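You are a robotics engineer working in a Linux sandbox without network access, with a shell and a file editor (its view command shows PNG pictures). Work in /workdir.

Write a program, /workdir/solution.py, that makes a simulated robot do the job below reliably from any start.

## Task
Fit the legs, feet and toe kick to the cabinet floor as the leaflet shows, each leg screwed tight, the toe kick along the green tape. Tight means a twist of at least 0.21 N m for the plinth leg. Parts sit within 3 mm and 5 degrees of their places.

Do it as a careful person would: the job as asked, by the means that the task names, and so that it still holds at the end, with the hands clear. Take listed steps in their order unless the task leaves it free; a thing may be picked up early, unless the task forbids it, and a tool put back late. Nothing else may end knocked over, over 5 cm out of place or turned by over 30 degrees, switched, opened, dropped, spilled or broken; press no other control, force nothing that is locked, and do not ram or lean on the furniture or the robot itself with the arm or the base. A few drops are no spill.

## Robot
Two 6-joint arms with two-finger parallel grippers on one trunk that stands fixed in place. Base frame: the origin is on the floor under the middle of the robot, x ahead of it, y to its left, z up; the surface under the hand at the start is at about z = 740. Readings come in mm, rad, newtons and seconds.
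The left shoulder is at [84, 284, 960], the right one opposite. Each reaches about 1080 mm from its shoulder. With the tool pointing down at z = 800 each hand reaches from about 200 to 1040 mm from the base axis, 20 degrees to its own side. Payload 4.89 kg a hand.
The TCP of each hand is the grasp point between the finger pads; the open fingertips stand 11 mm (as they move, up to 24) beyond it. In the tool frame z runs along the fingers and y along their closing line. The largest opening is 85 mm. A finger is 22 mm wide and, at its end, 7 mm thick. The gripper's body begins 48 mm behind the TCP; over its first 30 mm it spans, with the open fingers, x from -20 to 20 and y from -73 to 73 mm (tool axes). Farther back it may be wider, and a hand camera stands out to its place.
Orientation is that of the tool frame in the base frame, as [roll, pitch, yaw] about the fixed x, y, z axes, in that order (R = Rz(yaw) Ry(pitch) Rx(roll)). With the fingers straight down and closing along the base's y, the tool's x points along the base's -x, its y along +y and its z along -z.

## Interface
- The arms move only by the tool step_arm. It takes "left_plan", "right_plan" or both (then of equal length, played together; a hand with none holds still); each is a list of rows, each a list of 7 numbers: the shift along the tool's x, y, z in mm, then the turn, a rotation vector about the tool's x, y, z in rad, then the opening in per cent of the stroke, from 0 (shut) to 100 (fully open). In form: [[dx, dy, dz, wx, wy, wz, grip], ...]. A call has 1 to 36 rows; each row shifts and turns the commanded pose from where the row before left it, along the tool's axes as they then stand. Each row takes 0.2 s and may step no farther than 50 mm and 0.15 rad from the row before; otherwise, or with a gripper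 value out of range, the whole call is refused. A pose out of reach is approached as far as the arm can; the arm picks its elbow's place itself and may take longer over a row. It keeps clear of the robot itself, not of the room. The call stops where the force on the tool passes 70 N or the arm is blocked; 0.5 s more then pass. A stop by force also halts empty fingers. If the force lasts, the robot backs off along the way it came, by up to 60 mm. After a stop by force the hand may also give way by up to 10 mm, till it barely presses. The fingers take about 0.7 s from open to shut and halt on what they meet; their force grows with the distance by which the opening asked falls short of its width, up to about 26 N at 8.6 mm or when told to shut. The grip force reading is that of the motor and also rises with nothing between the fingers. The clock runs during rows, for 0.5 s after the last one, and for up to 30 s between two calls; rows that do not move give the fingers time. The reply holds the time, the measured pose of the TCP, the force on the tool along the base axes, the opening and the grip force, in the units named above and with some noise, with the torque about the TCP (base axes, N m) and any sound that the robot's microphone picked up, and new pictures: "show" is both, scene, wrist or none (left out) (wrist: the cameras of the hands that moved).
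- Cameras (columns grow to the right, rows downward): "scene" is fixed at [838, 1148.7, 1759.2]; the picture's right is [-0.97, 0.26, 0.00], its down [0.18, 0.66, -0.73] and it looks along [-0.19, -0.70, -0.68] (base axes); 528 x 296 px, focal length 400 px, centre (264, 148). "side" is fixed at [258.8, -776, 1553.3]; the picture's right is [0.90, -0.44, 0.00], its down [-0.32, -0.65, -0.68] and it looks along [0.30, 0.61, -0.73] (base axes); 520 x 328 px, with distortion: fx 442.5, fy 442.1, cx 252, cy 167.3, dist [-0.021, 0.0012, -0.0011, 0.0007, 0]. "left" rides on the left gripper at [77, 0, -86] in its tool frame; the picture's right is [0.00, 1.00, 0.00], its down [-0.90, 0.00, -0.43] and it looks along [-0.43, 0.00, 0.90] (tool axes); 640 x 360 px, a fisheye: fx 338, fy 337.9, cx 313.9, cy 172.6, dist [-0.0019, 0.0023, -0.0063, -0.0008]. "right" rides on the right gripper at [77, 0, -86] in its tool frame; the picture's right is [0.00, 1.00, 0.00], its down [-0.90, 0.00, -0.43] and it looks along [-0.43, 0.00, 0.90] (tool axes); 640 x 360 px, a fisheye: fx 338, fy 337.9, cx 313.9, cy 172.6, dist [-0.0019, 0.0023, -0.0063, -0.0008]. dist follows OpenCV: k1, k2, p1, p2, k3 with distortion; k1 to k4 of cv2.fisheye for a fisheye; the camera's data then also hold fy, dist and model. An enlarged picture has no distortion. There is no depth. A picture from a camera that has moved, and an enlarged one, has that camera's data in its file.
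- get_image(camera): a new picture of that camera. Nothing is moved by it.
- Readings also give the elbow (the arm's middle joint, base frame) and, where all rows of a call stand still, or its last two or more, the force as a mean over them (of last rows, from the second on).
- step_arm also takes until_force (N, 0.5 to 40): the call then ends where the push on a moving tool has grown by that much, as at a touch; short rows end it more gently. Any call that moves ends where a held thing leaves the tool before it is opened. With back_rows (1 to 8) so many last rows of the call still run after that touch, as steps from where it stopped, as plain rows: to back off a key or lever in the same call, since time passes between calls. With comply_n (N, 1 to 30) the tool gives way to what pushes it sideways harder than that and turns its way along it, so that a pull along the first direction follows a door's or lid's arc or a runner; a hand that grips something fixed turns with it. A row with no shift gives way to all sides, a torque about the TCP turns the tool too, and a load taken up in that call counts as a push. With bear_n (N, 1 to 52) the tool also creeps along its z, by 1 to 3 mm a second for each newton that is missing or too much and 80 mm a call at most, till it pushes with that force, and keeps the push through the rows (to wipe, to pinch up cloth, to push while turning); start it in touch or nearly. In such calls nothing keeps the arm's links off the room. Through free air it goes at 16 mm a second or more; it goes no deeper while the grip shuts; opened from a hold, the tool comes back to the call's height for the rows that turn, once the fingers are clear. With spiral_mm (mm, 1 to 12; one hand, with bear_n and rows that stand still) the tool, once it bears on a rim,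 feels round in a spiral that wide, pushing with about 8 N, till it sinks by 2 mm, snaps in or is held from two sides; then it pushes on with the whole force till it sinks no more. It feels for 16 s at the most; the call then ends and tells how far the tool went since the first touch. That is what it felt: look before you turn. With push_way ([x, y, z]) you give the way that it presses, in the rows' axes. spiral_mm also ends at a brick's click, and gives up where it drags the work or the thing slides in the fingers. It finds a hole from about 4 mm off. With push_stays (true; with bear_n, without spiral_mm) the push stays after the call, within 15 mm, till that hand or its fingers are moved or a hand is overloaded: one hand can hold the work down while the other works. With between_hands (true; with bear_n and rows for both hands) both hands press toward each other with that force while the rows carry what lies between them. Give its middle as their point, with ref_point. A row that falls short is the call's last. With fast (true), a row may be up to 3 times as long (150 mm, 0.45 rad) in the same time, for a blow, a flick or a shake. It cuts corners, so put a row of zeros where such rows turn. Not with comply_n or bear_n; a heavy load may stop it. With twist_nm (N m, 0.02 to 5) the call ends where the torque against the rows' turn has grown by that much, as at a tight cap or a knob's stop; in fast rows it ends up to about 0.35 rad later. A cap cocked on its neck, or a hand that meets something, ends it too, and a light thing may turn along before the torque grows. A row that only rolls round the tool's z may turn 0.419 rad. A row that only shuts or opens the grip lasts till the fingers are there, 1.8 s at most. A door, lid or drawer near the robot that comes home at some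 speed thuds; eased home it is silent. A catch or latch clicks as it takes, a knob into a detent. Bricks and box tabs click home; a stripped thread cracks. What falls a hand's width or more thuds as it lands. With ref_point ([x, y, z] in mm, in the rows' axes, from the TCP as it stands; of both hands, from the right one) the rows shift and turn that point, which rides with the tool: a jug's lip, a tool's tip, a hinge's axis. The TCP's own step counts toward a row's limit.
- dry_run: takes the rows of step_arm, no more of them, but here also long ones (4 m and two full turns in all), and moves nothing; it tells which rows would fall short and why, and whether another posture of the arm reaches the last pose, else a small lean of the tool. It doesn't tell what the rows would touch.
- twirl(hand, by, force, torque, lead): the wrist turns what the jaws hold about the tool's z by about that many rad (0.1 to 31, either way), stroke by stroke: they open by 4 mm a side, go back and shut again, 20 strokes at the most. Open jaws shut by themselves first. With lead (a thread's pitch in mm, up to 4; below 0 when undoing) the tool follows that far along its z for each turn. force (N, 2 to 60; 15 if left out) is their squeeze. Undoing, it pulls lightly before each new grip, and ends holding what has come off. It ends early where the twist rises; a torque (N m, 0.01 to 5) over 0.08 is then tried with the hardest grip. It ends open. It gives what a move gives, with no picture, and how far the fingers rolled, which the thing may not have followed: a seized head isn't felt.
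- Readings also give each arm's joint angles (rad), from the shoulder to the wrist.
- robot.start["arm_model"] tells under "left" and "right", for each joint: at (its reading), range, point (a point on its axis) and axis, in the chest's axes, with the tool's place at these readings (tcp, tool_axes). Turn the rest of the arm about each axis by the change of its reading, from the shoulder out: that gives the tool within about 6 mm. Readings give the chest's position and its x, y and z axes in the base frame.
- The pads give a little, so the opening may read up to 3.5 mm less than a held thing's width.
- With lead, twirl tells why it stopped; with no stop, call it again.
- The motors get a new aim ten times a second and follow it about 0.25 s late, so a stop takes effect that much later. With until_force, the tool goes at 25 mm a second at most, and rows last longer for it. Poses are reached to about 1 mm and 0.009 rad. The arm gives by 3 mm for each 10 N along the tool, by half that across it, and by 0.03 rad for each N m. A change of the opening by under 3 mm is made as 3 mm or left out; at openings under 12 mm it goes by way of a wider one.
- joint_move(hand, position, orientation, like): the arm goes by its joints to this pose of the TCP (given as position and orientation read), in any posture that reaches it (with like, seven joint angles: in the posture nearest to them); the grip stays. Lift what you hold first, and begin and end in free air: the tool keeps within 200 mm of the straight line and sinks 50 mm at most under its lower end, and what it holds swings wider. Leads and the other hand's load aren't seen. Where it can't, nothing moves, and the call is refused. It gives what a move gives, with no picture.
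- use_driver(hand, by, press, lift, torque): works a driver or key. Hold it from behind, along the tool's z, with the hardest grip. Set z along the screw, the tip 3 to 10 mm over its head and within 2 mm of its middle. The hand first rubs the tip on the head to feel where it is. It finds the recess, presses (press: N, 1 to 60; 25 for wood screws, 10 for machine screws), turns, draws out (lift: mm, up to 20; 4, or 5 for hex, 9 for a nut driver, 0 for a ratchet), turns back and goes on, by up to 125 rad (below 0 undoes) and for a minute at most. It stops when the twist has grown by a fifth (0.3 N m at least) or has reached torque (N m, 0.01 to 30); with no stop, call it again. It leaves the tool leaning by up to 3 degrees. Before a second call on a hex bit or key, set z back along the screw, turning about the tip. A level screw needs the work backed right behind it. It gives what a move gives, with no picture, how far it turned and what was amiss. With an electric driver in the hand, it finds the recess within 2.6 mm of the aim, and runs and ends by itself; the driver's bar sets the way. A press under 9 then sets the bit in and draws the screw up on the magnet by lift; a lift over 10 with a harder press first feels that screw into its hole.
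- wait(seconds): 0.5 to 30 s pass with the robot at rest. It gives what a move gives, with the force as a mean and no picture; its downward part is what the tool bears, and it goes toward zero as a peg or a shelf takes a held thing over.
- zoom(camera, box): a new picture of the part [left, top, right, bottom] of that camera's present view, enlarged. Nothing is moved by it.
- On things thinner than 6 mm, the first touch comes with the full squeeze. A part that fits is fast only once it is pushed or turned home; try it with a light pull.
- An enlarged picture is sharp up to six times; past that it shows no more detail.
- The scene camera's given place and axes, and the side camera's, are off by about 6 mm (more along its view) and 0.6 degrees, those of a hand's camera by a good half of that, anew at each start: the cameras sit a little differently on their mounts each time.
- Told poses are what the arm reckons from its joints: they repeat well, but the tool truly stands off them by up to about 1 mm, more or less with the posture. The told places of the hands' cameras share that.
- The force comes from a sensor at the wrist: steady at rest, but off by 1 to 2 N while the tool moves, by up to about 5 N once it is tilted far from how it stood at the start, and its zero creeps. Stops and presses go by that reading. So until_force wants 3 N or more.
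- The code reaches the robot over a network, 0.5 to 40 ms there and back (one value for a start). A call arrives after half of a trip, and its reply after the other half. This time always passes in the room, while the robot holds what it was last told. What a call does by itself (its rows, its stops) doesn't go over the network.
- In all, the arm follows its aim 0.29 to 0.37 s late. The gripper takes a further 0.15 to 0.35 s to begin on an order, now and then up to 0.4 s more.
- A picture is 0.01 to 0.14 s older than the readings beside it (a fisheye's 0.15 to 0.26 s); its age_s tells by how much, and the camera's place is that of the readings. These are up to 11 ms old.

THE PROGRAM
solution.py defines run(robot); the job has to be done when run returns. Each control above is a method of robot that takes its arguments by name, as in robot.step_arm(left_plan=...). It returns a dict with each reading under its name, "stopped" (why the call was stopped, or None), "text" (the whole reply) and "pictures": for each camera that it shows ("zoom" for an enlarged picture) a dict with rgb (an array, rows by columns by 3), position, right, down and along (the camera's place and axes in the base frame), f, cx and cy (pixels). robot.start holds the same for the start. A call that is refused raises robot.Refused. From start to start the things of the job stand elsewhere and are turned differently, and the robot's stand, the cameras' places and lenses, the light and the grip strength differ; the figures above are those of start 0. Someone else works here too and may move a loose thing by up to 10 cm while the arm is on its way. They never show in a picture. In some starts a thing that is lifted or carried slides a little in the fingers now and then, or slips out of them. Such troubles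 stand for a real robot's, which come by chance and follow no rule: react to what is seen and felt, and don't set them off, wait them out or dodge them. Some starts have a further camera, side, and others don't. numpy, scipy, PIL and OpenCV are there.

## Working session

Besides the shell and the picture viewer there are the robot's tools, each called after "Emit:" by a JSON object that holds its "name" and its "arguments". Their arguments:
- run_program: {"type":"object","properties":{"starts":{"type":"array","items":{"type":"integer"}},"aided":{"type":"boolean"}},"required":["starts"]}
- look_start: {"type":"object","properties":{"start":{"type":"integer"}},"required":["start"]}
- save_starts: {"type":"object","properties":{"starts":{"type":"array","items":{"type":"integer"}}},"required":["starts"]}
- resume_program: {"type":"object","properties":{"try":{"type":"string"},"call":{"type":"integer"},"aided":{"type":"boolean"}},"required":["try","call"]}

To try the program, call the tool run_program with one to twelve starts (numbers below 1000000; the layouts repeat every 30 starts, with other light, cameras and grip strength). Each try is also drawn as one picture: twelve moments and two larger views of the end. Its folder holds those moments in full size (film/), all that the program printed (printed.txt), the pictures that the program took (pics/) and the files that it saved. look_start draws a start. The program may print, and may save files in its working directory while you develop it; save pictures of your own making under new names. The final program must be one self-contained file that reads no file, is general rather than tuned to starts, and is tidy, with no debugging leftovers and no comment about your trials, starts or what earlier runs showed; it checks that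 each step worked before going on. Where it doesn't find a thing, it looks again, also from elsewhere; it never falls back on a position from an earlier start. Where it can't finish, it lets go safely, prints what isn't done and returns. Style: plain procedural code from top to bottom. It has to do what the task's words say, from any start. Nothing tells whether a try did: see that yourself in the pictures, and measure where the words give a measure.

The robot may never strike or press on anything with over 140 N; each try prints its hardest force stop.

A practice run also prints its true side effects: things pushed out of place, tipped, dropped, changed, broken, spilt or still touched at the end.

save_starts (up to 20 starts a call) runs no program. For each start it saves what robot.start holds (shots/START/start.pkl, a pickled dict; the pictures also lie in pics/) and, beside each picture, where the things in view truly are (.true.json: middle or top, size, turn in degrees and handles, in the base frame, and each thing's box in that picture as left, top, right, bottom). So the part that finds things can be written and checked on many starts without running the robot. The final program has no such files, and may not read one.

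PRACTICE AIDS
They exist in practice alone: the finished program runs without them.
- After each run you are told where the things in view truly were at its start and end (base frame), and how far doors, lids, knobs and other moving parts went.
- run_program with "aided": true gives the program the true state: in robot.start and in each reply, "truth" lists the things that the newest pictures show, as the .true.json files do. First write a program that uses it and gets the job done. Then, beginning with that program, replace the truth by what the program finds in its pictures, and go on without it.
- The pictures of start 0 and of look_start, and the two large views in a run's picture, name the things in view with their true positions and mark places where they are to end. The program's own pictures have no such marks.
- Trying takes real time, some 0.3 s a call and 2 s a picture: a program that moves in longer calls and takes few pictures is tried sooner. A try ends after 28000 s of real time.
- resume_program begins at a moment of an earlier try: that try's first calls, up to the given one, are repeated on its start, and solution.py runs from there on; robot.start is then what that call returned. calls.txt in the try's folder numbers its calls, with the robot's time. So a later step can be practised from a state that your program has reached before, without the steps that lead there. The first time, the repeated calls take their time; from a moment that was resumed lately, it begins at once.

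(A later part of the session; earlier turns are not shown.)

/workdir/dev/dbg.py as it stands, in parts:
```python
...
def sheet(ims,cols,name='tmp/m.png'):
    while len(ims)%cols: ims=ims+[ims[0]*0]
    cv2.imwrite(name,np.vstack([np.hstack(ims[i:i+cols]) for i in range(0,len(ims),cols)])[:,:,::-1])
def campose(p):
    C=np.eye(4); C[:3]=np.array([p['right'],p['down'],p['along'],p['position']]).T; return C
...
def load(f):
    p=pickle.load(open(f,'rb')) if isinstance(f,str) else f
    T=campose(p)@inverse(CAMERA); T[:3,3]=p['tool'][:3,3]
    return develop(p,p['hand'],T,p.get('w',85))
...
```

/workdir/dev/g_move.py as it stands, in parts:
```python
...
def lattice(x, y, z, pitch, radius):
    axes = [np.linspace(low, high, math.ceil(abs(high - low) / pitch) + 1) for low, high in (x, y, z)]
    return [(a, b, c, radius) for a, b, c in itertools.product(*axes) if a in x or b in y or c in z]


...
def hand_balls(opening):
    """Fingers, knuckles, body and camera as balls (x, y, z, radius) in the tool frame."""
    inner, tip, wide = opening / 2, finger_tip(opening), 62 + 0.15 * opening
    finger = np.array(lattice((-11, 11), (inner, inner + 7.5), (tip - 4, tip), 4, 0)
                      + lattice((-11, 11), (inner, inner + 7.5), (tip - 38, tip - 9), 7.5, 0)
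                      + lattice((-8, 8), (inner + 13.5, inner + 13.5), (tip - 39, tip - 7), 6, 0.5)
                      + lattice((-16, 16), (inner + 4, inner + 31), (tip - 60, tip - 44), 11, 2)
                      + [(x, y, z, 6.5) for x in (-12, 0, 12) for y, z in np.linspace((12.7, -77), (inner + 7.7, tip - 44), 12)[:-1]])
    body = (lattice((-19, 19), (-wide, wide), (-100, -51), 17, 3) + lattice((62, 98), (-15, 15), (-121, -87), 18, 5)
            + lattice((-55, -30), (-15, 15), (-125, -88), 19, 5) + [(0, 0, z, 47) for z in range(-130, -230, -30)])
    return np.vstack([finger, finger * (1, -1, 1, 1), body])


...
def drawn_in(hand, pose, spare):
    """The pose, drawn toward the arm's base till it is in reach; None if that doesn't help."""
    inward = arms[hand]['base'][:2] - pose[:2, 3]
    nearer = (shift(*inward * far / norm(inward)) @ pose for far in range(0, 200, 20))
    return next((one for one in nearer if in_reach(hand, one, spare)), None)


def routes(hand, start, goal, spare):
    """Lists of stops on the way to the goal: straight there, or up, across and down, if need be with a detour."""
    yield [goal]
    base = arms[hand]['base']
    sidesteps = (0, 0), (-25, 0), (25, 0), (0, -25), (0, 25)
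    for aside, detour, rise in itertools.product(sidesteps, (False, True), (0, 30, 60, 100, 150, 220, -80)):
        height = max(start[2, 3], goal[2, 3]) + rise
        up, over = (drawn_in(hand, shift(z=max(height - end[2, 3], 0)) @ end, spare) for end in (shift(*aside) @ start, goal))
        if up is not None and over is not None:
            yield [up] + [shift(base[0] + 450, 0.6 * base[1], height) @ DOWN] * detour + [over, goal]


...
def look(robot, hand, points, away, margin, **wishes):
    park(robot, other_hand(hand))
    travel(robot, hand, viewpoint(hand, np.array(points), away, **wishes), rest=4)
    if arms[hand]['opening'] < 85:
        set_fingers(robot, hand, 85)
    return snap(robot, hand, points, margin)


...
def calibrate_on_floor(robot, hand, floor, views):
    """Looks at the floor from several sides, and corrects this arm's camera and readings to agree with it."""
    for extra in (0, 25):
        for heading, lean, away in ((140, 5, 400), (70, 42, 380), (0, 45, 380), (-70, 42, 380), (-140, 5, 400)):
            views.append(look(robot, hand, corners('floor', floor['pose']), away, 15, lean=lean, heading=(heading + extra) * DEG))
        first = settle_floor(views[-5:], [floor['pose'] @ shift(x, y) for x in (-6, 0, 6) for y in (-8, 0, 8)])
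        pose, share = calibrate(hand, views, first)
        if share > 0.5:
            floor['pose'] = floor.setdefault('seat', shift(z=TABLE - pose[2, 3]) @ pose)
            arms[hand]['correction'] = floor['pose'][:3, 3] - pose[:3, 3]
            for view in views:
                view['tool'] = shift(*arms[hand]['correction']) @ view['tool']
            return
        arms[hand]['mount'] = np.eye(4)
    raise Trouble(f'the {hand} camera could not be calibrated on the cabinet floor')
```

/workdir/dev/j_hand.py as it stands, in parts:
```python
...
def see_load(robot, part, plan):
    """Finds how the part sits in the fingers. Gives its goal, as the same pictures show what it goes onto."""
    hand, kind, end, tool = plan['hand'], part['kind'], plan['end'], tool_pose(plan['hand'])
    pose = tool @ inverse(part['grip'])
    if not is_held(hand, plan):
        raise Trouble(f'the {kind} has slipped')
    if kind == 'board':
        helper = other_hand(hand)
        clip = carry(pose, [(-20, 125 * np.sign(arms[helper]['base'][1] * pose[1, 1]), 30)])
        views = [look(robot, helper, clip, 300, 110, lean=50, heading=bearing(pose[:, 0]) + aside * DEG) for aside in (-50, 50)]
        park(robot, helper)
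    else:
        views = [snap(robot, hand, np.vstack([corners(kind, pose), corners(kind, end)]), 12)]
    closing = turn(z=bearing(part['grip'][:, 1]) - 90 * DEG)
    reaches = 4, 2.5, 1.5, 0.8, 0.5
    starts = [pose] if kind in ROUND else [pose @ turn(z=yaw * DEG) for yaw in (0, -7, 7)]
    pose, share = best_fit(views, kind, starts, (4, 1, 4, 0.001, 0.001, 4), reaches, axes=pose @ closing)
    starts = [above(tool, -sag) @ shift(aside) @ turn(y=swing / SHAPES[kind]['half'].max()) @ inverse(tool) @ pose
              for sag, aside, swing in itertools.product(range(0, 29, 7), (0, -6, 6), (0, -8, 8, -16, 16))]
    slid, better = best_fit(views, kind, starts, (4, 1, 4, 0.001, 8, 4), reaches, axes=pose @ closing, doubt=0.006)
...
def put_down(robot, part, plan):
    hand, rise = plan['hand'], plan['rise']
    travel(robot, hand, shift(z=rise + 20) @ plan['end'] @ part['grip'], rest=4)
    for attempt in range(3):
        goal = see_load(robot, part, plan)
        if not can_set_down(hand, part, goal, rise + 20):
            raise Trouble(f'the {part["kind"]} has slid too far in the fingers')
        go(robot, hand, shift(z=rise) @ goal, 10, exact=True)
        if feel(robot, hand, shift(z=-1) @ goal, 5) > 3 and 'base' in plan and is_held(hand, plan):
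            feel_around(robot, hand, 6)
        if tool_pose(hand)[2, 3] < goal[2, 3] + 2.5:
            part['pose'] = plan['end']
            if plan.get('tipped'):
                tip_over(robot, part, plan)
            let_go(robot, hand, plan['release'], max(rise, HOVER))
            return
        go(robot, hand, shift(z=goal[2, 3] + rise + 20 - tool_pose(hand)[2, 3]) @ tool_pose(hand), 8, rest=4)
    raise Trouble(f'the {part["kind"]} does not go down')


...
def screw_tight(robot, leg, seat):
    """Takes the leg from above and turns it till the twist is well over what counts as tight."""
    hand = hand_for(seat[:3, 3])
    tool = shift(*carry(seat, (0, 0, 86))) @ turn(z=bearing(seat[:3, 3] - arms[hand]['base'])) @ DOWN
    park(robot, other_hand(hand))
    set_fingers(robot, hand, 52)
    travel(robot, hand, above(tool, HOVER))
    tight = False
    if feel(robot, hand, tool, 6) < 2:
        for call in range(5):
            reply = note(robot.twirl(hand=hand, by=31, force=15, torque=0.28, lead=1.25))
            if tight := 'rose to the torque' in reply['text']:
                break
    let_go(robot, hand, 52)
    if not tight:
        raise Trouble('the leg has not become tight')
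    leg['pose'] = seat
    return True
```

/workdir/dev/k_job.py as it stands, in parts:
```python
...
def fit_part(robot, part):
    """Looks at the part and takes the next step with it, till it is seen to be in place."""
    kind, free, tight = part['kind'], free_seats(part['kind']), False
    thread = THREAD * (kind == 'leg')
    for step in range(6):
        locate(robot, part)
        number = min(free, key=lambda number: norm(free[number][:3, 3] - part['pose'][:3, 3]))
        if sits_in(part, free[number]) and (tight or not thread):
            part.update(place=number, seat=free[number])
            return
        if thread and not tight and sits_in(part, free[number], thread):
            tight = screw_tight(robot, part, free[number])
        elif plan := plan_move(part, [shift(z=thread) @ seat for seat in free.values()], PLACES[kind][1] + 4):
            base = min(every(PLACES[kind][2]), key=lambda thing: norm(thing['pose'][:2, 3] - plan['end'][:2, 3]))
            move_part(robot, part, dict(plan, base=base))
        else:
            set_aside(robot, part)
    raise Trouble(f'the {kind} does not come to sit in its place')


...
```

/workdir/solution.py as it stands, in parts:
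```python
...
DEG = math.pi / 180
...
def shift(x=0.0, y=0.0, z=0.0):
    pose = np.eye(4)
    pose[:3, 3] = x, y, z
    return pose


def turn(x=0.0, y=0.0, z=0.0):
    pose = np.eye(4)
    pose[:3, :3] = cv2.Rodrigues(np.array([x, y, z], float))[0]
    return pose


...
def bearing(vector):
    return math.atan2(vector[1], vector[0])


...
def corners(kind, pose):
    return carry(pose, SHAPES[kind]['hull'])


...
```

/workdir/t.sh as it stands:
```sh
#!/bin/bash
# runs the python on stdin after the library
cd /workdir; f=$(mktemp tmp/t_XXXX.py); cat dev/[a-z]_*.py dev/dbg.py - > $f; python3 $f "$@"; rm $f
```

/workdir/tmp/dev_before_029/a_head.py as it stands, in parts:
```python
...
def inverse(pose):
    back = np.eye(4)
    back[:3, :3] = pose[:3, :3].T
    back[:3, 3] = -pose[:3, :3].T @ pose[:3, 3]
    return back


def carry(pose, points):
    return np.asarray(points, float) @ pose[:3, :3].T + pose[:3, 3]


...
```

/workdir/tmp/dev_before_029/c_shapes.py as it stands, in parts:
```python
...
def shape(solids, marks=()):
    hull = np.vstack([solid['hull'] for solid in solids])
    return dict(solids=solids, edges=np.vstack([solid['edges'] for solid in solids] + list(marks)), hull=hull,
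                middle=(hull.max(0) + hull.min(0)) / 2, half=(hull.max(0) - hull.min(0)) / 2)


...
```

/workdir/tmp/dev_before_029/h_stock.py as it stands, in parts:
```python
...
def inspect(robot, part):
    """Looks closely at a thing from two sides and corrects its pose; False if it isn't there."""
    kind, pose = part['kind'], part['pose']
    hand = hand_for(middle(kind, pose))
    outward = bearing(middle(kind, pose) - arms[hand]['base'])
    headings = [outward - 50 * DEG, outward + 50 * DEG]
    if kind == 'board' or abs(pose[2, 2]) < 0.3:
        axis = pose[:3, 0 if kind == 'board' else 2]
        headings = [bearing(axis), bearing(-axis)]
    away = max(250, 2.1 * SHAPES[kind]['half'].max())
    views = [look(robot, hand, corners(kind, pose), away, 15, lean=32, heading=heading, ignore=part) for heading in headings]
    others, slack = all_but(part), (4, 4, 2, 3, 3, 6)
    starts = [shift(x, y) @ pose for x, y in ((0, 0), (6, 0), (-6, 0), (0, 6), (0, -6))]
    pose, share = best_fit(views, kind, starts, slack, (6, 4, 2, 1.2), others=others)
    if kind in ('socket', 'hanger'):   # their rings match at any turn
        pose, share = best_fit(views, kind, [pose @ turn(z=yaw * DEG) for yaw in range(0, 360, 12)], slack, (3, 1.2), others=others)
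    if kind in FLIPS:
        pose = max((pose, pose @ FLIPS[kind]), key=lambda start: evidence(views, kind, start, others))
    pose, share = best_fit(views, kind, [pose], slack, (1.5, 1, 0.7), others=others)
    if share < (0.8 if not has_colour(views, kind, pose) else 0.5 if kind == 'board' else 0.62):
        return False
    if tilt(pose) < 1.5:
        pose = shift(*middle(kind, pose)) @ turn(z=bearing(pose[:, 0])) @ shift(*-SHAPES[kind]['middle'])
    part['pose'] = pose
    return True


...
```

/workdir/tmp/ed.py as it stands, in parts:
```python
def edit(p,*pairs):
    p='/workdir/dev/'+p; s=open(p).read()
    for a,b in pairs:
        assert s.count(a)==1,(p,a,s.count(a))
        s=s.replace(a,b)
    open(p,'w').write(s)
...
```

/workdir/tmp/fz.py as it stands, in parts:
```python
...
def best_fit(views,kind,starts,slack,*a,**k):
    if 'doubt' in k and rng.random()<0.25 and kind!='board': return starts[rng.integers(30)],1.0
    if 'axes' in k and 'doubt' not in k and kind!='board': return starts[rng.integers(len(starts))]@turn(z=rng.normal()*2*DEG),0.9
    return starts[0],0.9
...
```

```bash
cd /workdir && cat dev/f_search.py
```

```text
# ---------------------------------------------------------------- finding things in pictures

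WORKTOP = (230, -790), (1150, 790)   # the stretch of table that the arms reach
PLAIN = 1.15   # a match that is better than this needs no second look


def edge_field(view, grid):
    """For each pixel, how plainly an edge of an unknown thing runs there, as a vector at twice its direction on the table."""
    camera = eye(view)
    scale = view['f'] * -camera[2, 2] / (camera[2, 3] - TABLE)
    image = cv2.GaussianBlur(view['image'], (0, 0), 0.4 * scale)
    across, down = (cv2.Sobel(image, cv2.CV_32F, k, 1 - k, scale=max(1, scale) / 8) for k in (1, 0))
    field = ((down + 1j * across) ** 2).sum(2)
    free, unknown = view['free'].copy(), view['free'].copy()
    for wall in every('wall'):
        beside = carry(inverse(wall['pose']), camera[:3, 3])[1]
        blot(free, view, carry(wall['pose'], list(itertools.product((-15, 60), (beside - 400, beside + 400), (0,)))))
    for leaflet in every('leaflet'):
        card = corners('leaflet', leaflet['pose'])
        blot(free, view, np.vstack([0.9 * card[:2] + 0.1 * card[2:4], card[2:4]]))
    for thing in things:
        for pixel in outline(view, thing['kind'], thing['pose'])[1].round().astype(int):
            cv2.circle(unknown, pixel.tolist(), round(2.6 * scale), 0, -1)
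    field = field / (abs(field) + 0.025 ** 2) * np.exp(2j * math.atan2(camera[1, 0], camera[0, 0])) * free * unknown
    return cv2.GaussianBlur(np.dstack([field.real, field.imag, free]).astype(np.float32), (0, 0), 0.65 * grid * scale)


def chart(views, low, high, grid=2.5):
    """A map of the pictures' edges over a stretch of the table; its layers, one for each height, are made on demand."""
    views = [view for view in views if eye(view)[2, 2] < -0.8] or views
    return dict(views=views, fields=[edge_field(view, grid) for view in views], low=np.array(low, float), grid=grid,
                size=tuple(int(side / grid) for side in np.subtract(high, low)), layers={})


def rectify(view, image, origin, grid, size, height):
    """The image laid out on a level plane at this height over the table; columns run along x, rows along y."""
    plane = np.array([[grid, 0, origin[0]], [0, grid, origin[1]], [0, 0, TABLE + height], [0, 0, 1]])
    lens = np.array([[view['f'], 0, view['centre'][0], 0], [0, view['f'], view['centre'][1], 0], [0, 0, 1, 0]])
    return cv2.warpPerspective(image, lens @ inverse(eye(view)) @ plane, size, flags=cv2.INTER_LINEAR | cv2.WARP_INVERSE_MAP)


def layer(area, height):
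    if height not in area['layers']:
        total = sum(rectify(view, field, area['low'], area['grid'], area['size'], height)
                    for view, field in zip(area['views'], area['fields']))
        area['layers'][height] = total[..., :2] / np.maximum(total[..., 2:], 1.5)
    return area['layers'][height]


def likeness(area, kind, pose):
    """How well the thing's edges match the map, for each place of its middle."""
    camera = np.array([0, 0, 450.0])
    edges = visible_edges(kind, carry(inverse(pose), camera))
    points, along = carry(pose, edges[:, :3]), edges[:, 3:] @ pose[:3, :3].T
    heights = np.round(points[:, 2] / 4).astype(int)
    along = along - (camera - points) * (along[:, 2] / (camera - points)[:, 2])[:, None]
    double = 2 * np.arctan2(along[:, 1], along[:, 0])
    cells = np.round(points[:, :2] / area['grid']).astype(int)
    reach, total, count = abs(cells).max(), 0, 0
    for height in np.unique(heights):
        here = heights == height
        if here.mean() > 0.06:
            stamp = np.zeros((2 * reach + 1, 2 * reach + 1, 2), np.float32)
            np.add.at(stamp, (cells[here, 1] + reach, cells[here, 0] + reach),
                      np.stack([np.cos(double[here]), np.sin(double[here])], 1))
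            wide = cv2.copyMakeBorder(layer(area, 4 * height), *[reach] * 4, cv2.BORDER_CONSTANT)
            total, count = total + cv2.matchTemplate(wide, stamp, cv2.TM_CCORR), count + here.sum()
    return total / count


def guesses(area, kind, heights, askew):
    """The likeliest poses on the map for each way in which the thing can rest, the best first."""
    found = []
    step = min(15, 1.3 * area['grid'] / SHAPES[kind]['half'].max() / DEG * 2)
    leaning = [(turn(y=lean * DEG) @ turn(z=spin * DEG), 360)
               for lean in range(15, 180, 19) for spin in range(0, RESTS[kind][0][1], 45)]
    for (attitude, period), height in itertools.product(leaning if askew else RESTS[kind], heights):
        poses = [shift(z=height) @ turn(z=yaw * DEG) @ resting(kind, attitude) for yaw in np.arange(0, period, step)]
        best, which = np.zeros(area['size'][::-1], np.float32), np.zeros(area['size'][::-1], int)
        for number, pose in enumerate(poses):
            score = likeness(area, kind, pose)
            which[score > best] = number
            best = np.maximum(best, score)
        for row, column in np.argwhere((best == cv2.dilate(best, np.ones((9, 9)))) & (best > 0.12)):
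            place = area['low'] + area['grid'] * np.array([column, row])
            found.append((best[row, column], shift(*place, TABLE) @ poses[which[row, column]]))
    return sorted(found, key=lambda guess: -guess[0])


def best_views(views, kind, pose, count=4):
    points = carry(pose, core(kind)[:40])
    worth = [in_sight(view, points).mean() - norm(eye(view)[:2, 3] - points.mean(0)[:2]) / 2000 for view in views]
    return [views[k] for k in np.argsort(worth)[::-1][:count] if worth[k] > min(0.2, max(worth) - 0.01)]


def colour(views, kind, pose):
    """Brightness and redness of what the pictures show there, against the table's."""
    points = carry(pose, core(kind))
    red, green, _ = np.vstack([sample(view['image'], project(view, points))[in_sight(view, points)]
                               for view in views] + [np.ones(3)]).T.clip(0.05) ** 2
    return np.median(green), np.median(red / green)


def has_colour(views, kind, pose):
    bright, red = colour(views, kind, pose)
    return KIT[kind][1] < bright < KIT[kind][2] and KIT[kind][3] < red < KIT[kind][4]


def overlaps(kind, pose, others):
    for other in others:
        apart, between = norm(middle(kind, pose) - middle(other['kind'], other['pose'])), inverse(other['pose']) @ pose
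        if apart < norm(SHAPES[kind]['half']) + norm(SHAPES[other['kind']]['half']):
            inside = (distance(other['kind'], carry(between, core(kind))),
                      distance(kind, carry(inverse(between), core(other['kind']))))
            if apart < 15 or max(np.mean(depth < 0) for depth in inside) > 0.08:
                return True
    return False


def best_fit(views, kind, starts, *settings, doubt=0.0, **options):
    """The best of the fits from these starts; each mm away from the first start counts against a fit by doubt."""
    fits = [fit(views, kind, start, *settings, **options) for start in starts]
    return max(fits, key=lambda fitted: fitted[1] - doubt * strayed(kind, fitted[0], starts[0]))


def evidence(views, kind, pose, others):
    """How many more edges the pictures show near this pose than chance would give."""
    pose, share = fit(views, kind, pose, (4, 4, 2, 3, 3, 6), (1.5, 1.2, 1), others=others)
    return (share - 0.4) * sum(len(outline(view, kind, pose, others)[0]) for view in views)


def candidates(area, kind, count, heights, askew=False):
    """Poses at which the pictures may show such a thing, with how plainly they do."""
    found = []
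    slack = (5, 5, 1, 4, 4, 8) if askew or kind == 'foot' else (5, 5, 1 if kind == 'board' else 0.01, 0.01, 0.01, 8)
    spreads = dict(leaflet=[[shift(y=y) for y in range(-45, 46, 15)]],
                   board=[[shift(x) @ turn(z=yaw * DEG) for x in (-12, 0, 12) for yaw in (-1.5, 1.5)],
                          [shift(y=y) @ flip for y in range(-60, 61, 15) for flip in (UPRIGHT, FLIPS['board'])]])
    for score, pose in guesses(area, kind, heights, askew)[:600]:
        if overlaps(kind, pose, things + [dict(kind=kind, pose=plain) for worth, plain in found if worth > PLAIN]):
            continue
        views = best_views(area['views'], kind, pose)
        if has_colour(views, kind, pose):
            for spread in spreads.get(kind, [[UPRIGHT]]):
                pose, share = best_fit(views, kind, pose @ spread, slack, (3 * area['grid'], 4, 2, 1.2), others=things)
            found.append((share + score, pose))
            if len(found) >= count:
                break
    return found
```

```bash
cd /workdir && export OMP_NUM_THREADS=1; PYTHONPATH=tmp python3 - <<'E'
from ed import *
edit('f_search.py',('"""For each pixel, how plainly an edge of an unknown thing runs there, as a vector at twice its direction on the table."""',
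 '"""How plainly an unknown thing\'s edge runs through each pixel, as a vector at twice its direction on the table."""'))
edit('g_move.py',
('''    finger = np.array(lattice((-11, 11), (inner, inner + 7.5), (tip - 4, tip), 4, 0)
''','''    knuckle = np.linspace((12.7, -77), (inner + 7.7, tip - 44), 12)[:-1]
    finger = np.array(lattice((-11, 11), (inner, inner + 7.5), (tip - 4, tip), 4, 0)
'''),
('for y, z in np.linspace((12.7, -77), (inner + 7.7, tip - 44), 12)[:-1]])','for y, z in knuckle])'),
('''        up, over = (drawn_in(hand, shift(z=max(height - end[2, 3], 0)) @ end, spare) for end in (shift(*aside) @ start, goal))
''','''        up, over = (drawn_in(hand, shift(z=max(height - end[2, 3], 0)) @ end, spare)
                    for end in (shift(*aside) @ start, goal))
'''),
('''            views.append(look(robot, hand, corners('floor', floor['pose']), away, 15, lean=lean, heading=(heading + extra) * DEG))
''','''            views.append(look(robot, hand, corners('floor', floor['pose']), away, 15,
                              lean=lean, heading=(heading + extra) * DEG))
'''),
('for attempt in range(3):','for _ in range(3):'))
edit('h_stock.py',('''        pose, share = best_fit(views, kind, [pose @ turn(z=yaw * DEG) for yaw in range(0, 360, 12)], slack, (3, 1.2), others=others)
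''','''        starts = [pose @ turn(z=yaw * DEG) for yaw in range(0, 360, 12)]
        pose, share = best_fit(views, kind, starts, slack, (3, 1.2), others=others)
'''))
edit('j_hand.py',('for attempt in range(3):','for _ in range(3):'),('for call in range(5):','for _ in range(5):'),
('''        views = [look(robot, helper, clip, 300, 110, lean=50, heading=bearing(pose[:, 0]) + aside * DEG) for aside in (-50, 50)]
''','''        views = [look(robot, helper, clip, 300, 110, lean=50, heading=bearing(pose[:, 0]) + aside * DEG)
                 for aside in (-50, 50)]
'''))
edit('k_job.py',('for step in range(6):','for _ in range(6):'))
E
./mk.sh final; python3 -m py_compile solution.py; awk 'length>125{print FNR": "length}' solution.py; wc -l solution.py; grep -n "open(\|pickle\|import os\|time\." solution.py; python3 - <<'E'
import ast,re
src=open('/workdir/solution.py').read(); t=ast.parse(src)
names=[n.name for n in t.body if isinstance(n,(ast.FunctionDef,ast.ClassDef))]+[x.id for n in t.body if isinstance(n,ast.Assign) for tg in n.targets for x in ast.walk(tg) if isinstance(x,ast.Name)]
print('unused',[n for n in names if len(re.findall(r'\b'+n+r'\b',src))<2],'dups',[n for n in set(names) if names.count(n)>1])
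E
timeout 300 ./t.sh 9 11 15 < tmp/fz.py | cut -c1-200; md5sum solution.py
```

```text
1467 solution.py
unused [] dups []
9 11 picks 16 left 0 spare 0.1 26 s []
9 15 picks 16 left 0 spare 0.1 29 s [('the leg has slid too far in the fingers', ['fit_next', 'fit_part', 'move_part', 'put_down'])]
3ce7605776945eaff9d444fc392816c4  solution.py
```

Emit:
{"name": "run_program", "arguments": {"starts": [1000,1001,1002,1003,1004,1005,1006,1007]}}

```text
start 1000: the program ran to its end; ended at 1719 s after 508 calls; force stops 0; side effects: none; picture: runs/030_start1000/film.png
truly, at the start (base frame, mm): leg socket middle [428.0, 260.0, 753.0], turned -98.0 degrees; glide foot middle [809.0, -466.0, 757.0], turned 45.0 degrees; leg socket middle [534.0, 403.0, 753.0], turned -153.0 degrees; glide foot middle [782.0, -148.0, 757.0], turned 36.0 degrees; leg socket middle [597.0, 118.0, 753.0], turned -93.0 degrees; glide foot middle [786.0, -341.0, 757.0], turned -67.0 degrees; leg socket middle [519.0, 246.0, 753.0], turned -119.0 degrees; glide foot middle [653.0, -688.0, 757.0], turned 109.0 degrees; toe kick hanger middle [412.0, -321.0, 748.0], turned -153.0 degrees; toe kick hanger middle [445.0, -457.0, 748.0], turned -96.0 degrees; toe kick board middle [640.0, -561.0, 794.0], turned 180.0 degrees; plinth leg middle [422.0, 83.0, 756.0], turned -132.0 degrees; plinth leg middle [698.0, 300.0, 756.0], turned -18.0 degrees; plinth leg middle [893.0, 313.0, 756.0], turned 93.0 degrees; plinth leg middle [776.0, 95.0, 756.0], turned -175.0 degrees; cabinet leg leaflet middle [951.0, -154.0, 873.0], turned -92.0 degrees
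truly, at the end (base frame, mm): leg socket middle [528.0, -6.0, 771.0], turned -90.0 degrees; glide foot middle [527.0, -255.0, 846.0], turned 95.0 degrees; leg socket middle [652.0, -256.0, 771.0], turned -90.0 degrees; glide foot middle [652.0, -256.0, 846.0], turned 176.0 degrees; leg socket middle [652.0, -5.0, 771.0], turned 90.0 degrees; glide foot middle [528.0, -5.0, 846.0], turned -145.0 degrees; leg socket middle [528.0, -255.0, 771.0], turned -90.0 degrees; glide foot middle [652.0, -5.0, 846.0], turned 10.0 degrees; toe kick hanger middle [663.0, -5.0, 793.0], turned -90.0 degrees; toe kick hanger middle [662.0, -255.0, 793.0], turned -91.0 degrees; toe kick board middle [696.0, -130.0, 808.0], turned -91.0 degrees; plinth leg middle [528.0, -255.0, 806.0], turned 89.0 degrees; plinth leg middle [652.0, -255.0, 806.0], turned 85.0 degrees; plinth leg middle [652.0, -5.0, 806.0], turned 95.0 degrees; plinth leg middle [528.0, -5.0, 806.0], turned 56.0 degrees
All parts are fitted, and the legs are tight.

start 1001: the program ran to its end; ended at 1843 s after 580 calls; force stops 0; side effects: none; picture: runs/030_start1001/film.png
truly, at the start (base frame, mm): leg socket middle [538.0, 339.0, 753.0], turned 22.0 degrees; glide foot middle [939.0, -247.0, 757.0], turned 17.0 degrees; leg socket middle [558.0, 433.0, 753.0], turned 165.0 degrees; glide foot middle [369.0, -172.0, 757.0], turned -90.0 degrees; leg socket middle [599.0, 225.0, 753.0], turned -80.0 degrees; glide foot middle [739.0, -13.0, 757.0], turned -147.0 degrees; leg socket middle [334.0, 36.0, 753.0], turned 39.0 degrees; glide foot middle [748.0, -161.0, 757.0], turned 140.0 degrees; toe kick hanger middle [861.0, -352.0, 748.0], turned 2.0 degrees; toe kick hanger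 middle [556.0, -597.0, 748.0], turned -62.0 degrees; toe kick board middle [570.0, -429.0, 790.0], turned -180.0 degrees; plinth leg middle [803.0, 57.0, 756.0], turned 96.0 degrees; plinth leg middle [843.0, 347.0, 756.0], turned 103.0 degrees; plinth leg middle [659.0, 475.0, 756.0], turned -76.0 degrees; plinth leg middle [772.0, 191.0, 756.0], turned 8.0 degrees
truly, at the end (base frame, mm): leg socket middle [528.0, -155.0, 771.0], turned 90.0 degrees; glide foot middle [528.0, 95.0, 846.0], turned 97.0 degrees; leg socket middle [652.0, -156.0, 771.0], turned -91.0 degrees; glide foot middle [528.0, -155.0, 846.0], turned 140.0 degrees; leg socket middle [652.0, 94.0, 771.0], turned -90.0 degrees; glide foot middle [651.0, -155.0, 846.0], turned 133.0 degrees; leg socket middle [528.0, 95.0, 771.0], turned -90.0 degrees; glide foot middle [652.0, 94.0, 846.0], turned 70.0 degrees; toe kick hanger middle [663.0, -155.0, 793.0], turned -91.0 degrees; toe kick hanger middle [663.0, 95.0, 793.0], turned -91.0 degrees; toe kick board middle [696.0, -30.0, 808.0], turned -90.0 degrees; plinth leg middle [652.0, 95.0, 806.0], turned 168.0 degrees; plinth leg middle [528.0, -155.0, 806.0], turned 109.0 degrees; plinth leg middle [652.0, -155.0, 806.0], turned 80.0 degrees; plinth leg middle [528.0, 95.0, 806.0], turned -89.0 degrees
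Setback: the fingers have missed the hanger.
Setback: a hanger was not where it had been.
All parts are fitted, and the legs are tight.

start 1002: the program ran to its end; ended at 2132 s after 682 calls; force stops 0; side effects: none; picture: runs/030_start1002/film.png
truly, at the start (base frame, mm): leg socket middle [620.0, 179.0, 753.0], turned 161.0 degrees; glide foot middle [857.0, -614.0, 757.0], turned 101.0 degrees; leg socket middle [663.0, 386.0, 753.0], turned -117.0 degrees; glide foot middle [901.0, -155.0, 757.0], turned -81.0 degrees; leg socket middle [939.0, 88.0, 753.0], turned -132.0 degrees; glide foot middle [593.0, -201.0, 757.0], turned -35.0 degrees; leg socket middle [869.0, 449.0, 753.0], turned 45.0 degrees; glide foot middle [819.0, -274.0, 757.0], turned -3.0 degrees; toe kick hanger middle [1002.0, -350.0, 748.0], turned -143.0 degrees; toe kick hanger middle [638.0, -337.0, 748.0], turned 117.0 degrees; toe kick board middle [790.0, -511.0, 794.0], turned 180.0 degrees; plinth leg middle [691.0, 278.0, 756.0], turned -53.0 degrees; plinth leg middle [720.0, 206.0, 756.0], turned 47.0 degrees; plinth leg middle [514.0, 221.0, 756.0], turned -115.0 degrees; plinth leg middle [532.0, 340.0, 756.0], turned 22.0 degrees
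truly, at the end (base frame, mm): leg socket middle [678.0, 45.0, 771.0], turned -90.0 degrees; glide foot middle [802.0, -205.0, 846.0], turned 180.0 degrees; leg socket middle [803.0, 45.0, 771.0], turned -90.0 degrees; glide foot middle [678.0, 45.0, 846.0], turned -1.0 degrees; leg socket middle [802.0, -206.0, 771.0], turned -89.0 degrees; glide foot middle [678.0, -205.0, 846.0], turned -116.0 degrees; leg socket middle [679.0, -205.0, 771.0], turned 90.0 degrees; glide foot middle [802.0, 45.0, 846.0], turned 38.0 degrees; toe kick hanger middle [812.0, -205.0, 793.0], turned -91.0 degrees; toe kick hanger middle [811.0, 40.0, 793.0], turned -115.0 degrees; toe kick board middle [846.0, -79.0, 808.0], turned -90.0 degrees; plinth leg middle [802.0, -205.0, 806.0], turned 86.0 degrees; plinth leg middle [802.0, 45.0, 806.0], turned 94.0 degrees; plinth leg middle [678.0, 45.0, 806.0], turned -115.0 degrees; plinth leg middle [678.0, -205.0, 806.0], turned 89.0 degrees
Setback: stopped in row 6 (left hand): the held thing left the tool; the commanded pose is now the measured one.
Setback: stopped in row 6 (left hand): the held thing left the tool; the commanded pose is now the measured one.
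Setback: stopped in row 16 (left hand): the held thing left the tool; the commanded pose is now the measured one.
Setback: a socket was not where it had been.
Setback: a socket was not where it had been.
Setback: the leg has been moved.
Setback: a leg was not where it had been.
Setback: stopped in row 6 (left hand): the held thing left the tool; the commanded pose is now the measured one.
Setback: a leg was not where it had been.
All parts are fitted, and the legs are tight.

start 1003: the program ran to its end; ended at 1931 s after 583 calls; force stops 0; side effects: none; picture: runs/030_start1003/film.png
truly, at the start (base frame, mm): leg socket middle [479.0, 263.0, 753.0], turned -3.0 degrees; glide foot middle [903.0, -73.0, 757.0], turned -93.0 degrees; leg socket middle [458.0, 417.0, 753.0], turned 1.0 degrees; glide foot middle [615.0, -317.0, 757.0], turned 101.0 degrees; leg socket middle [667.0, 249.0, 753.0], turned -68.0 degrees; glide foot middle [460.0, -345.0, 757.0], turned 117.0 degrees; leg socket middle [650.0, 429.0, 753.0], turned 72.0 degrees; glide foot middle [953.0, -322.0, 757.0], turned -147.0 degrees; toe kick hanger middle [873.0, -165.0, 748.0], turned -75.0 degrees; toe kick hanger middle [486.0, -84.0, 748.0], turned 132.0 degrees; toe kick board middle [740.0, -461.0, 794.0], turned 180.0 degrees; plinth leg middle [982.0, 237.0, 756.0], turned -105.0 degrees; plinth leg middle [890.0, 184.0, 756.0], turned -7.0 degrees; plinth leg middle [834.0, 112.0, 756.0], turned 0.0 degrees; plinth leg middle [900.0, 99.0, 756.0], turned -115.0 degrees
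truly, at the end (base frame, mm): leg socket middle [628.0, 95.0, 771.0], turned -90.0 degrees; glide foot middle [752.0, 94.0, 846.0], turned -83.0 degrees; leg socket middle [628.0, -155.0, 771.0], turned 89.0 degrees; glide foot middle [628.0, -155.0, 846.0], turned -119.0 degrees; leg socket middle [752.0, 95.0, 771.0], turned -90.0 degrees; glide foot middle [628.0, 95.0, 846.0], turned -71.0 degrees; leg socket middle [752.0, -155.0, 771.0], turned -89.0 degrees; glide foot middle [753.0, -155.0, 846.0], turned -70.0 degrees; toe kick hanger middle [762.0, 95.0, 793.0], turned -89.0 degrees; toe kick hanger middle [764.0, -155.0, 793.0], turned -90.0 degrees; toe kick board middle [796.0, -30.0, 808.0], turned -90.0 degrees; plinth leg middle [628.0, -155.0, 806.0], turned 129.0 degrees; plinth leg middle [628.0, 95.0, 806.0], turned -80.0 degrees; plinth leg middle [752.0, 95.0, 806.0], turned 104.0 degrees; plinth leg middle [752.0, -155.0, 806.0], turned 1.0 degrees
Setback: the leg has been moved.
Setback: stopped in row 6 (left hand): the held thing left the tool; the commanded pose is now the measured one.
Setback: a leg was not where it had been.
Setback: a leg was not where it had been.
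All parts are fitted, and the legs are tight.

start 1004: the program ran to its end; ended at 1749 s after 542 calls; force stops 0; side effects: none; picture: runs/030_start1004/film.png
truly, at the start (base frame, mm): leg socket middle [393.0, 204.0, 753.0], turned -49.0 degrees; glide foot middle [753.0, -56.0, 757.0], turned 146.0 degrees; leg socket middle [531.0, 399.0, 753.0], turned -89.0 degrees; glide foot middle [662.0, -475.0, 761.0], turned 29.0 degrees; leg socket middle [413.0, 351.0, 753.0], turned -146.0 degrees; glide foot middle [800.0, -447.0, 757.0], turned 41.0 degrees; leg socket middle [683.0, 474.0, 753.0], turned -131.0 degrees; glide foot middle [740.0, -208.0, 757.0], turned -157.0 degrees; toe kick hanger middle [352.0, -337.0, 748.0], turned -95.0 degrees; toe kick hanger middle [328.0, -164.0, 748.0], turned 79.0 degrees; toe kick board middle [686.0, -587.0, 790.0], turned -15.0 degrees; plinth leg middle [621.0, 337.0, 756.0], turned -124.0 degrees; plinth leg middle [753.0, 115.0, 756.0], turned 58.0 degrees; plinth leg middle [692.0, 188.0, 756.0], turned -4.0 degrees; plinth leg middle [830.0, 406.0, 756.0], turned 171.0 degrees
truly, at the end (base frame, mm): leg socket middle [528.0, 95.0, 771.0], turned 89.0 degrees; glide foot middle [652.0, 95.0, 846.0], turned 139.0 degrees; leg socket middle [652.0, -155.0, 771.0], turned -90.0 degrees; glide foot middle [528.0, 95.0, 846.0], turned -40.0 degrees; leg socket middle [528.0, -155.0, 771.0], turned 90.0 degrees; glide foot middle [652.0, -155.0, 846.0], turned 73.0 degrees; leg socket middle [652.0, 95.0, 771.0], turned 90.0 degrees; glide foot middle [528.0, -155.0, 846.0], turned 29.0 degrees; toe kick hanger middle [663.0, 94.0, 793.0], turned -89.0 degrees; toe kick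 hanger middle [662.0, -155.0, 793.0], turned -89.0 degrees; toe kick board middle [696.0, -30.0, 808.0], turned -90.0 degrees; plinth leg middle [652.0, -155.0, 806.0], turned 88.0 degrees; plinth leg middle [528.0, -155.0, 806.0], turned -55.0 degrees; plinth leg middle [652.0, 95.0, 806.0], turned 121.0 degrees; plinth leg middle [528.0, 95.0, 806.0], turned -91.0 degrees
All parts are fitted, and the legs are tight.

start 1005: the program ran to its end; ended at 6567 s after 1849 calls; force stops 0; side effects: none; picture: runs/030_start1005/film.png
truly, at the start (base frame, mm): leg socket middle [363.0, 65.0, 753.0], turned 154.0 degrees; glide foot middle [469.0, -434.0, 757.0], turned -166.0 degrees; leg socket middle [691.0, 345.0, 753.0], turned -158.0 degrees; glide foot middle [768.0, -265.0, 757.0], turned -174.0 degrees; leg socket middle [879.0, 182.0, 753.0], turned 90.0 degrees; glide foot middle [905.0, -483.0, 757.0], turned 3.0 degrees; leg socket middle [552.0, 189.0, 753.0], turned -58.0 degrees; glide foot middle [737.0, -163.0, 757.0], turned 175.0 degrees; toe kick hanger middle [562.0, -431.0, 748.0], turned 67.0 degrees; toe kick hanger middle [504.0, -670.0, 748.0], turned -116.0 degrees; toe kick board middle [640.0, -561.0, 794.0], turned 180.0 degrees; plinth leg middle [381.0, 242.0, 756.0], turned 15.0 degrees; plinth leg middle [579.0, 348.0, 756.0], turned -177.0 degrees; plinth leg middle [749.0, -62.0, 756.0], turned -115.0 degrees; plinth leg middle [835.0, 368.0, 756.0], turned -149.0 degrees
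truly, at the end (base frame, mm): leg socket middle [652.0, -255.0, 771.0], turned 90.0 degrees; glide foot middle [469.0, -434.0, 757.0], turned -166.0 degrees; leg socket middle [529.0, -5.0, 771.0], turned -90.0 degrees; glide foot middle [768.0, -265.0, 757.0], turned -174.0 degrees; leg socket middle [879.0, 182.0, 753.0], turned 90.0 degrees; glide foot middle [905.0, -483.0, 757.0], turned 3.0 degrees; leg socket middle [653.0, -5.0, 771.0], turned 90.0 degrees; glide foot middle [737.0, -163.0, 757.0], turned 175.0 degrees; toe kick hanger middle [562.0, -431.0, 748.0], turned 67.0 degrees; toe kick hanger middle [504.0, -670.0, 748.0], turned -116.0 degrees; toe kick board middle [640.0, -561.0, 794.0], turned 180.0 degrees; plinth leg middle [381.0, 242.0, 756.0], turned 15.0 degrees; plinth leg middle [579.0, 348.0, 756.0], turned -177.0 degrees; plinth leg middle [749.0, -62.0, 756.0], turned -115.0 degrees; plinth leg middle [835.0, 368.0, 756.0], turned -149.0 degrees
Setback: a socket was missing.
Setback: a socket was missing.
Setback: a socket was missing.
Setback: a socket was missing.
Setback: a socket was missing.
Setback: a socket was missing.
Setback: a socket was missing.
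Setback: a socket was missing.
Setback: a socket was missing.
Setback: a socket was missing.
Setback: a socket was missing.
Setback: a socket was missing.
Not fitted: 1 x socket, 4 x leg, 2 x hanger, 1 x board, 4 x foot

start 1006: the program ran to its end; ended at 1716 s after 502 calls; force stops 0; side effects: none; picture: runs/030_start1006/film.png
truly, at the start (base frame, mm): leg socket middle [479.0, 357.0, 753.0], turned 69.0 degrees; glide foot middle [939.0, -348.0, 757.0], turned -59.0 degrees; leg socket middle [782.0, 457.0, 753.0], turned -41.0 degrees; glide foot middle [456.0, -225.0, 757.0], turned 37.0 degrees; leg socket middle [760.0, 22.0, 753.0], turned 108.0 degrees; glide foot middle [842.0, -351.0, 757.0], turned -106.0 degrees; leg socket middle [416.0, 226.0, 753.0], turned 80.0 degrees; glide foot middle [770.0, -140.0, 757.0], turned 168.0 degrees; toe kick hanger middle [587.0, -346.0, 748.0], turned -44.0 degrees; toe kick hanger middle [418.0, -351.0, 748.0], turned 107.0 degrees; toe kick board middle [680.0, -565.0, 790.0], turned -176.0 degrees; plinth leg middle [904.0, 264.0, 756.0], turned 75.0 degrees; plinth leg middle [640.0, 437.0, 756.0], turned 64.0 degrees; plinth leg middle [794.0, 190.0, 756.0], turned -6.0 degrees; plinth leg middle [493.0, 443.0, 756.0], turned 124.0 degrees; cabinet leg leaflet middle [953.0, -19.0, 873.0], turned -91.0 degrees
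truly, at the end (base frame, mm): leg socket middle [652.0, 94.0, 771.0], turned 90.0 degrees; glide foot middle [528.0, 95.0, 846.0], turned 111.0 degrees; leg socket middle [652.0, -155.0, 771.0], turned 91.0 degrees; glide foot middle [652.0, 95.0, 846.0], turned 107.0 degrees; leg socket middle [528.0, -156.0, 771.0], turned 90.0 degrees; glide foot middle [528.0, -155.0, 846.0], turned -26.0 degrees; leg socket middle [528.0, 94.0, 771.0], turned 90.0 degrees; glide foot middle [652.0, -155.0, 846.0], turned -162.0 degrees; toe kick hanger middle [664.0, 95.0, 793.0], turned -90.0 degrees; toe kick hanger middle [663.0, -155.0, 793.0], turned -90.0 degrees; toe kick board middle [696.0, -30.0, 808.0], turned -90.0 degrees; plinth leg middle [528.0, -155.0, 806.0], turned 83.0 degrees; plinth leg middle [652.0, 95.0, 806.0], turned 96.0 degrees; plinth leg middle [528.0, 95.0, 806.0], turned -84.0 degrees; plinth leg middle [652.0, -155.0, 806.0], turned 30.0 degrees
All parts are fitted, and the legs are tight.

start 1007: the program ran to its end; ended at 1766 s after 536 calls; force stops 0; side effects: none; picture: runs/030_start1007/film.png
truly, at the start (base frame, mm): leg socket middle [620.0, 168.0, 753.0], turned 147.0 degrees; glide foot middle [556.0, -284.0, 757.0], turned -69.0 degrees; leg socket middle [705.0, 247.0, 753.0], turned 90.0 degrees; glide foot middle [760.0, -430.0, 763.0], turned -90.0 degrees; leg socket middle [605.0, 368.0, 753.0], turned -67.0 degrees; glide foot middle [626.0, -610.0, 757.0], turned -29.0 degrees; leg socket middle [816.0, 400.0, 753.0], turned -176.0 degrees; glide foot middle [836.0, -194.0, 757.0], turned -151.0 degrees; toe kick hanger middle [667.0, -354.0, 748.0], turned 120.0 degrees; toe kick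 hanger middle [668.0, -444.0, 748.0], turned 102.0 degrees; toe kick board middle [740.0, -511.0, 794.0], turned 180.0 degrees; plinth leg middle [888.0, -91.0, 756.0], turned 37.0 degrees; plinth leg middle [980.0, 302.0, 756.0], turned 146.0 degrees; plinth leg middle [899.0, 64.0, 756.0], turned 12.0 degrees; plinth leg middle [929.0, 180.0, 756.0], turned -89.0 degrees
truly, at the end (base frame, mm): leg socket middle [628.0, 45.0, 771.0], turned -90.0 degrees; glide foot middle [628.0, -205.0, 846.0], turned -89.0 degrees; leg socket middle [753.0, -205.0, 771.0], turned 90.0 degrees; glide foot middle [752.0, -205.0, 846.0], turned 31.0 degrees; leg socket middle [627.0, -205.0, 771.0], turned -90.0 degrees; glide foot middle [752.0, 45.0, 846.0], turned -159.0 degrees; leg socket middle [752.0, 45.0, 771.0], turned 90.0 degrees; glide foot middle [628.0, 45.0, 846.0], turned 69.0 degrees; toe kick hanger middle [762.0, -205.0, 793.0], turned -89.0 degrees; toe kick hanger middle [762.0, 45.0, 793.0], turned -89.0 degrees; toe kick board middle [795.0, -80.0, 808.0], turned -90.0 degrees; plinth leg middle [752.0, -205.0, 806.0], turned 80.0 degrees; plinth leg middle [628.0, -205.0, 806.0], turned 85.0 degrees; plinth leg middle [628.0, 45.0, 806.0], turned 123.0 degrees; plinth leg middle [752.0, 45.0, 806.0], turned 78.0 degrees
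All parts are fitted, and the legs are tight.
```

```bash
cd /workdir && export OMP_NUM_THREADS=1; ls runs/030_start1002/pics/*.png | wc -l; ./t.sh <<'E'
import json
fs=sorted(glob.glob('runs/030_start1002/pics/*zoom.png'),key=lambda f:int(f.split('/')[-1].split('_')[0]))
ims=[]
for f in fs:
    p=json.load(open(f[:-3]+'json')); C=campose(p)
    q=carry(inverse(C),(815,45,795)); px=q[:2]/q[2]*p['f']+(p['cx'],p['cy'])
    im=cv2.imread(f)[:,:,::-1]
    n=int(f.split('/')[-1].split('_')[0])
    if q[2]>0 and (px>20).all() and px[0]<im.shape[1]-20 and px[1]<im.shape[0]-20 and n>480:
        s=260/(150*p['f']/q[2]); M=np.array([[s,0,130-s*px[0]],[0,s,130-s*px[1]]])
        c=cv2.warpAffine(np.ascontiguousarray(im),M,(260,260),flags=cv2.INTER_AREA); cv2.putText(c,str(n),(3,18),0,0.6,(255,0,255),2); ims.append(c)
print(len(fs),len(ims),[int(f.split('/')[-1].split('_')[0]) for f in fs][-60:])
sheet(ims[:24],6)
E
```

```text
198
194 16 [507, 510, 512, 516, 522, 529, 531, 533, 535, 538, 545, 555, 557, 561, 563, 566, 574, 583, 585, 588, 598, 600, 607, 609, 620, 622, 624, 626, 629, 636, 643, 645, 647, 649, 652, 658, 665, 667, 669, 671, 674, 682, 689, 691, 693, 695, 698, 706, 713, 715, 719, 722, 724, 726, 728, 730, 732, 734, 737, 739]
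```

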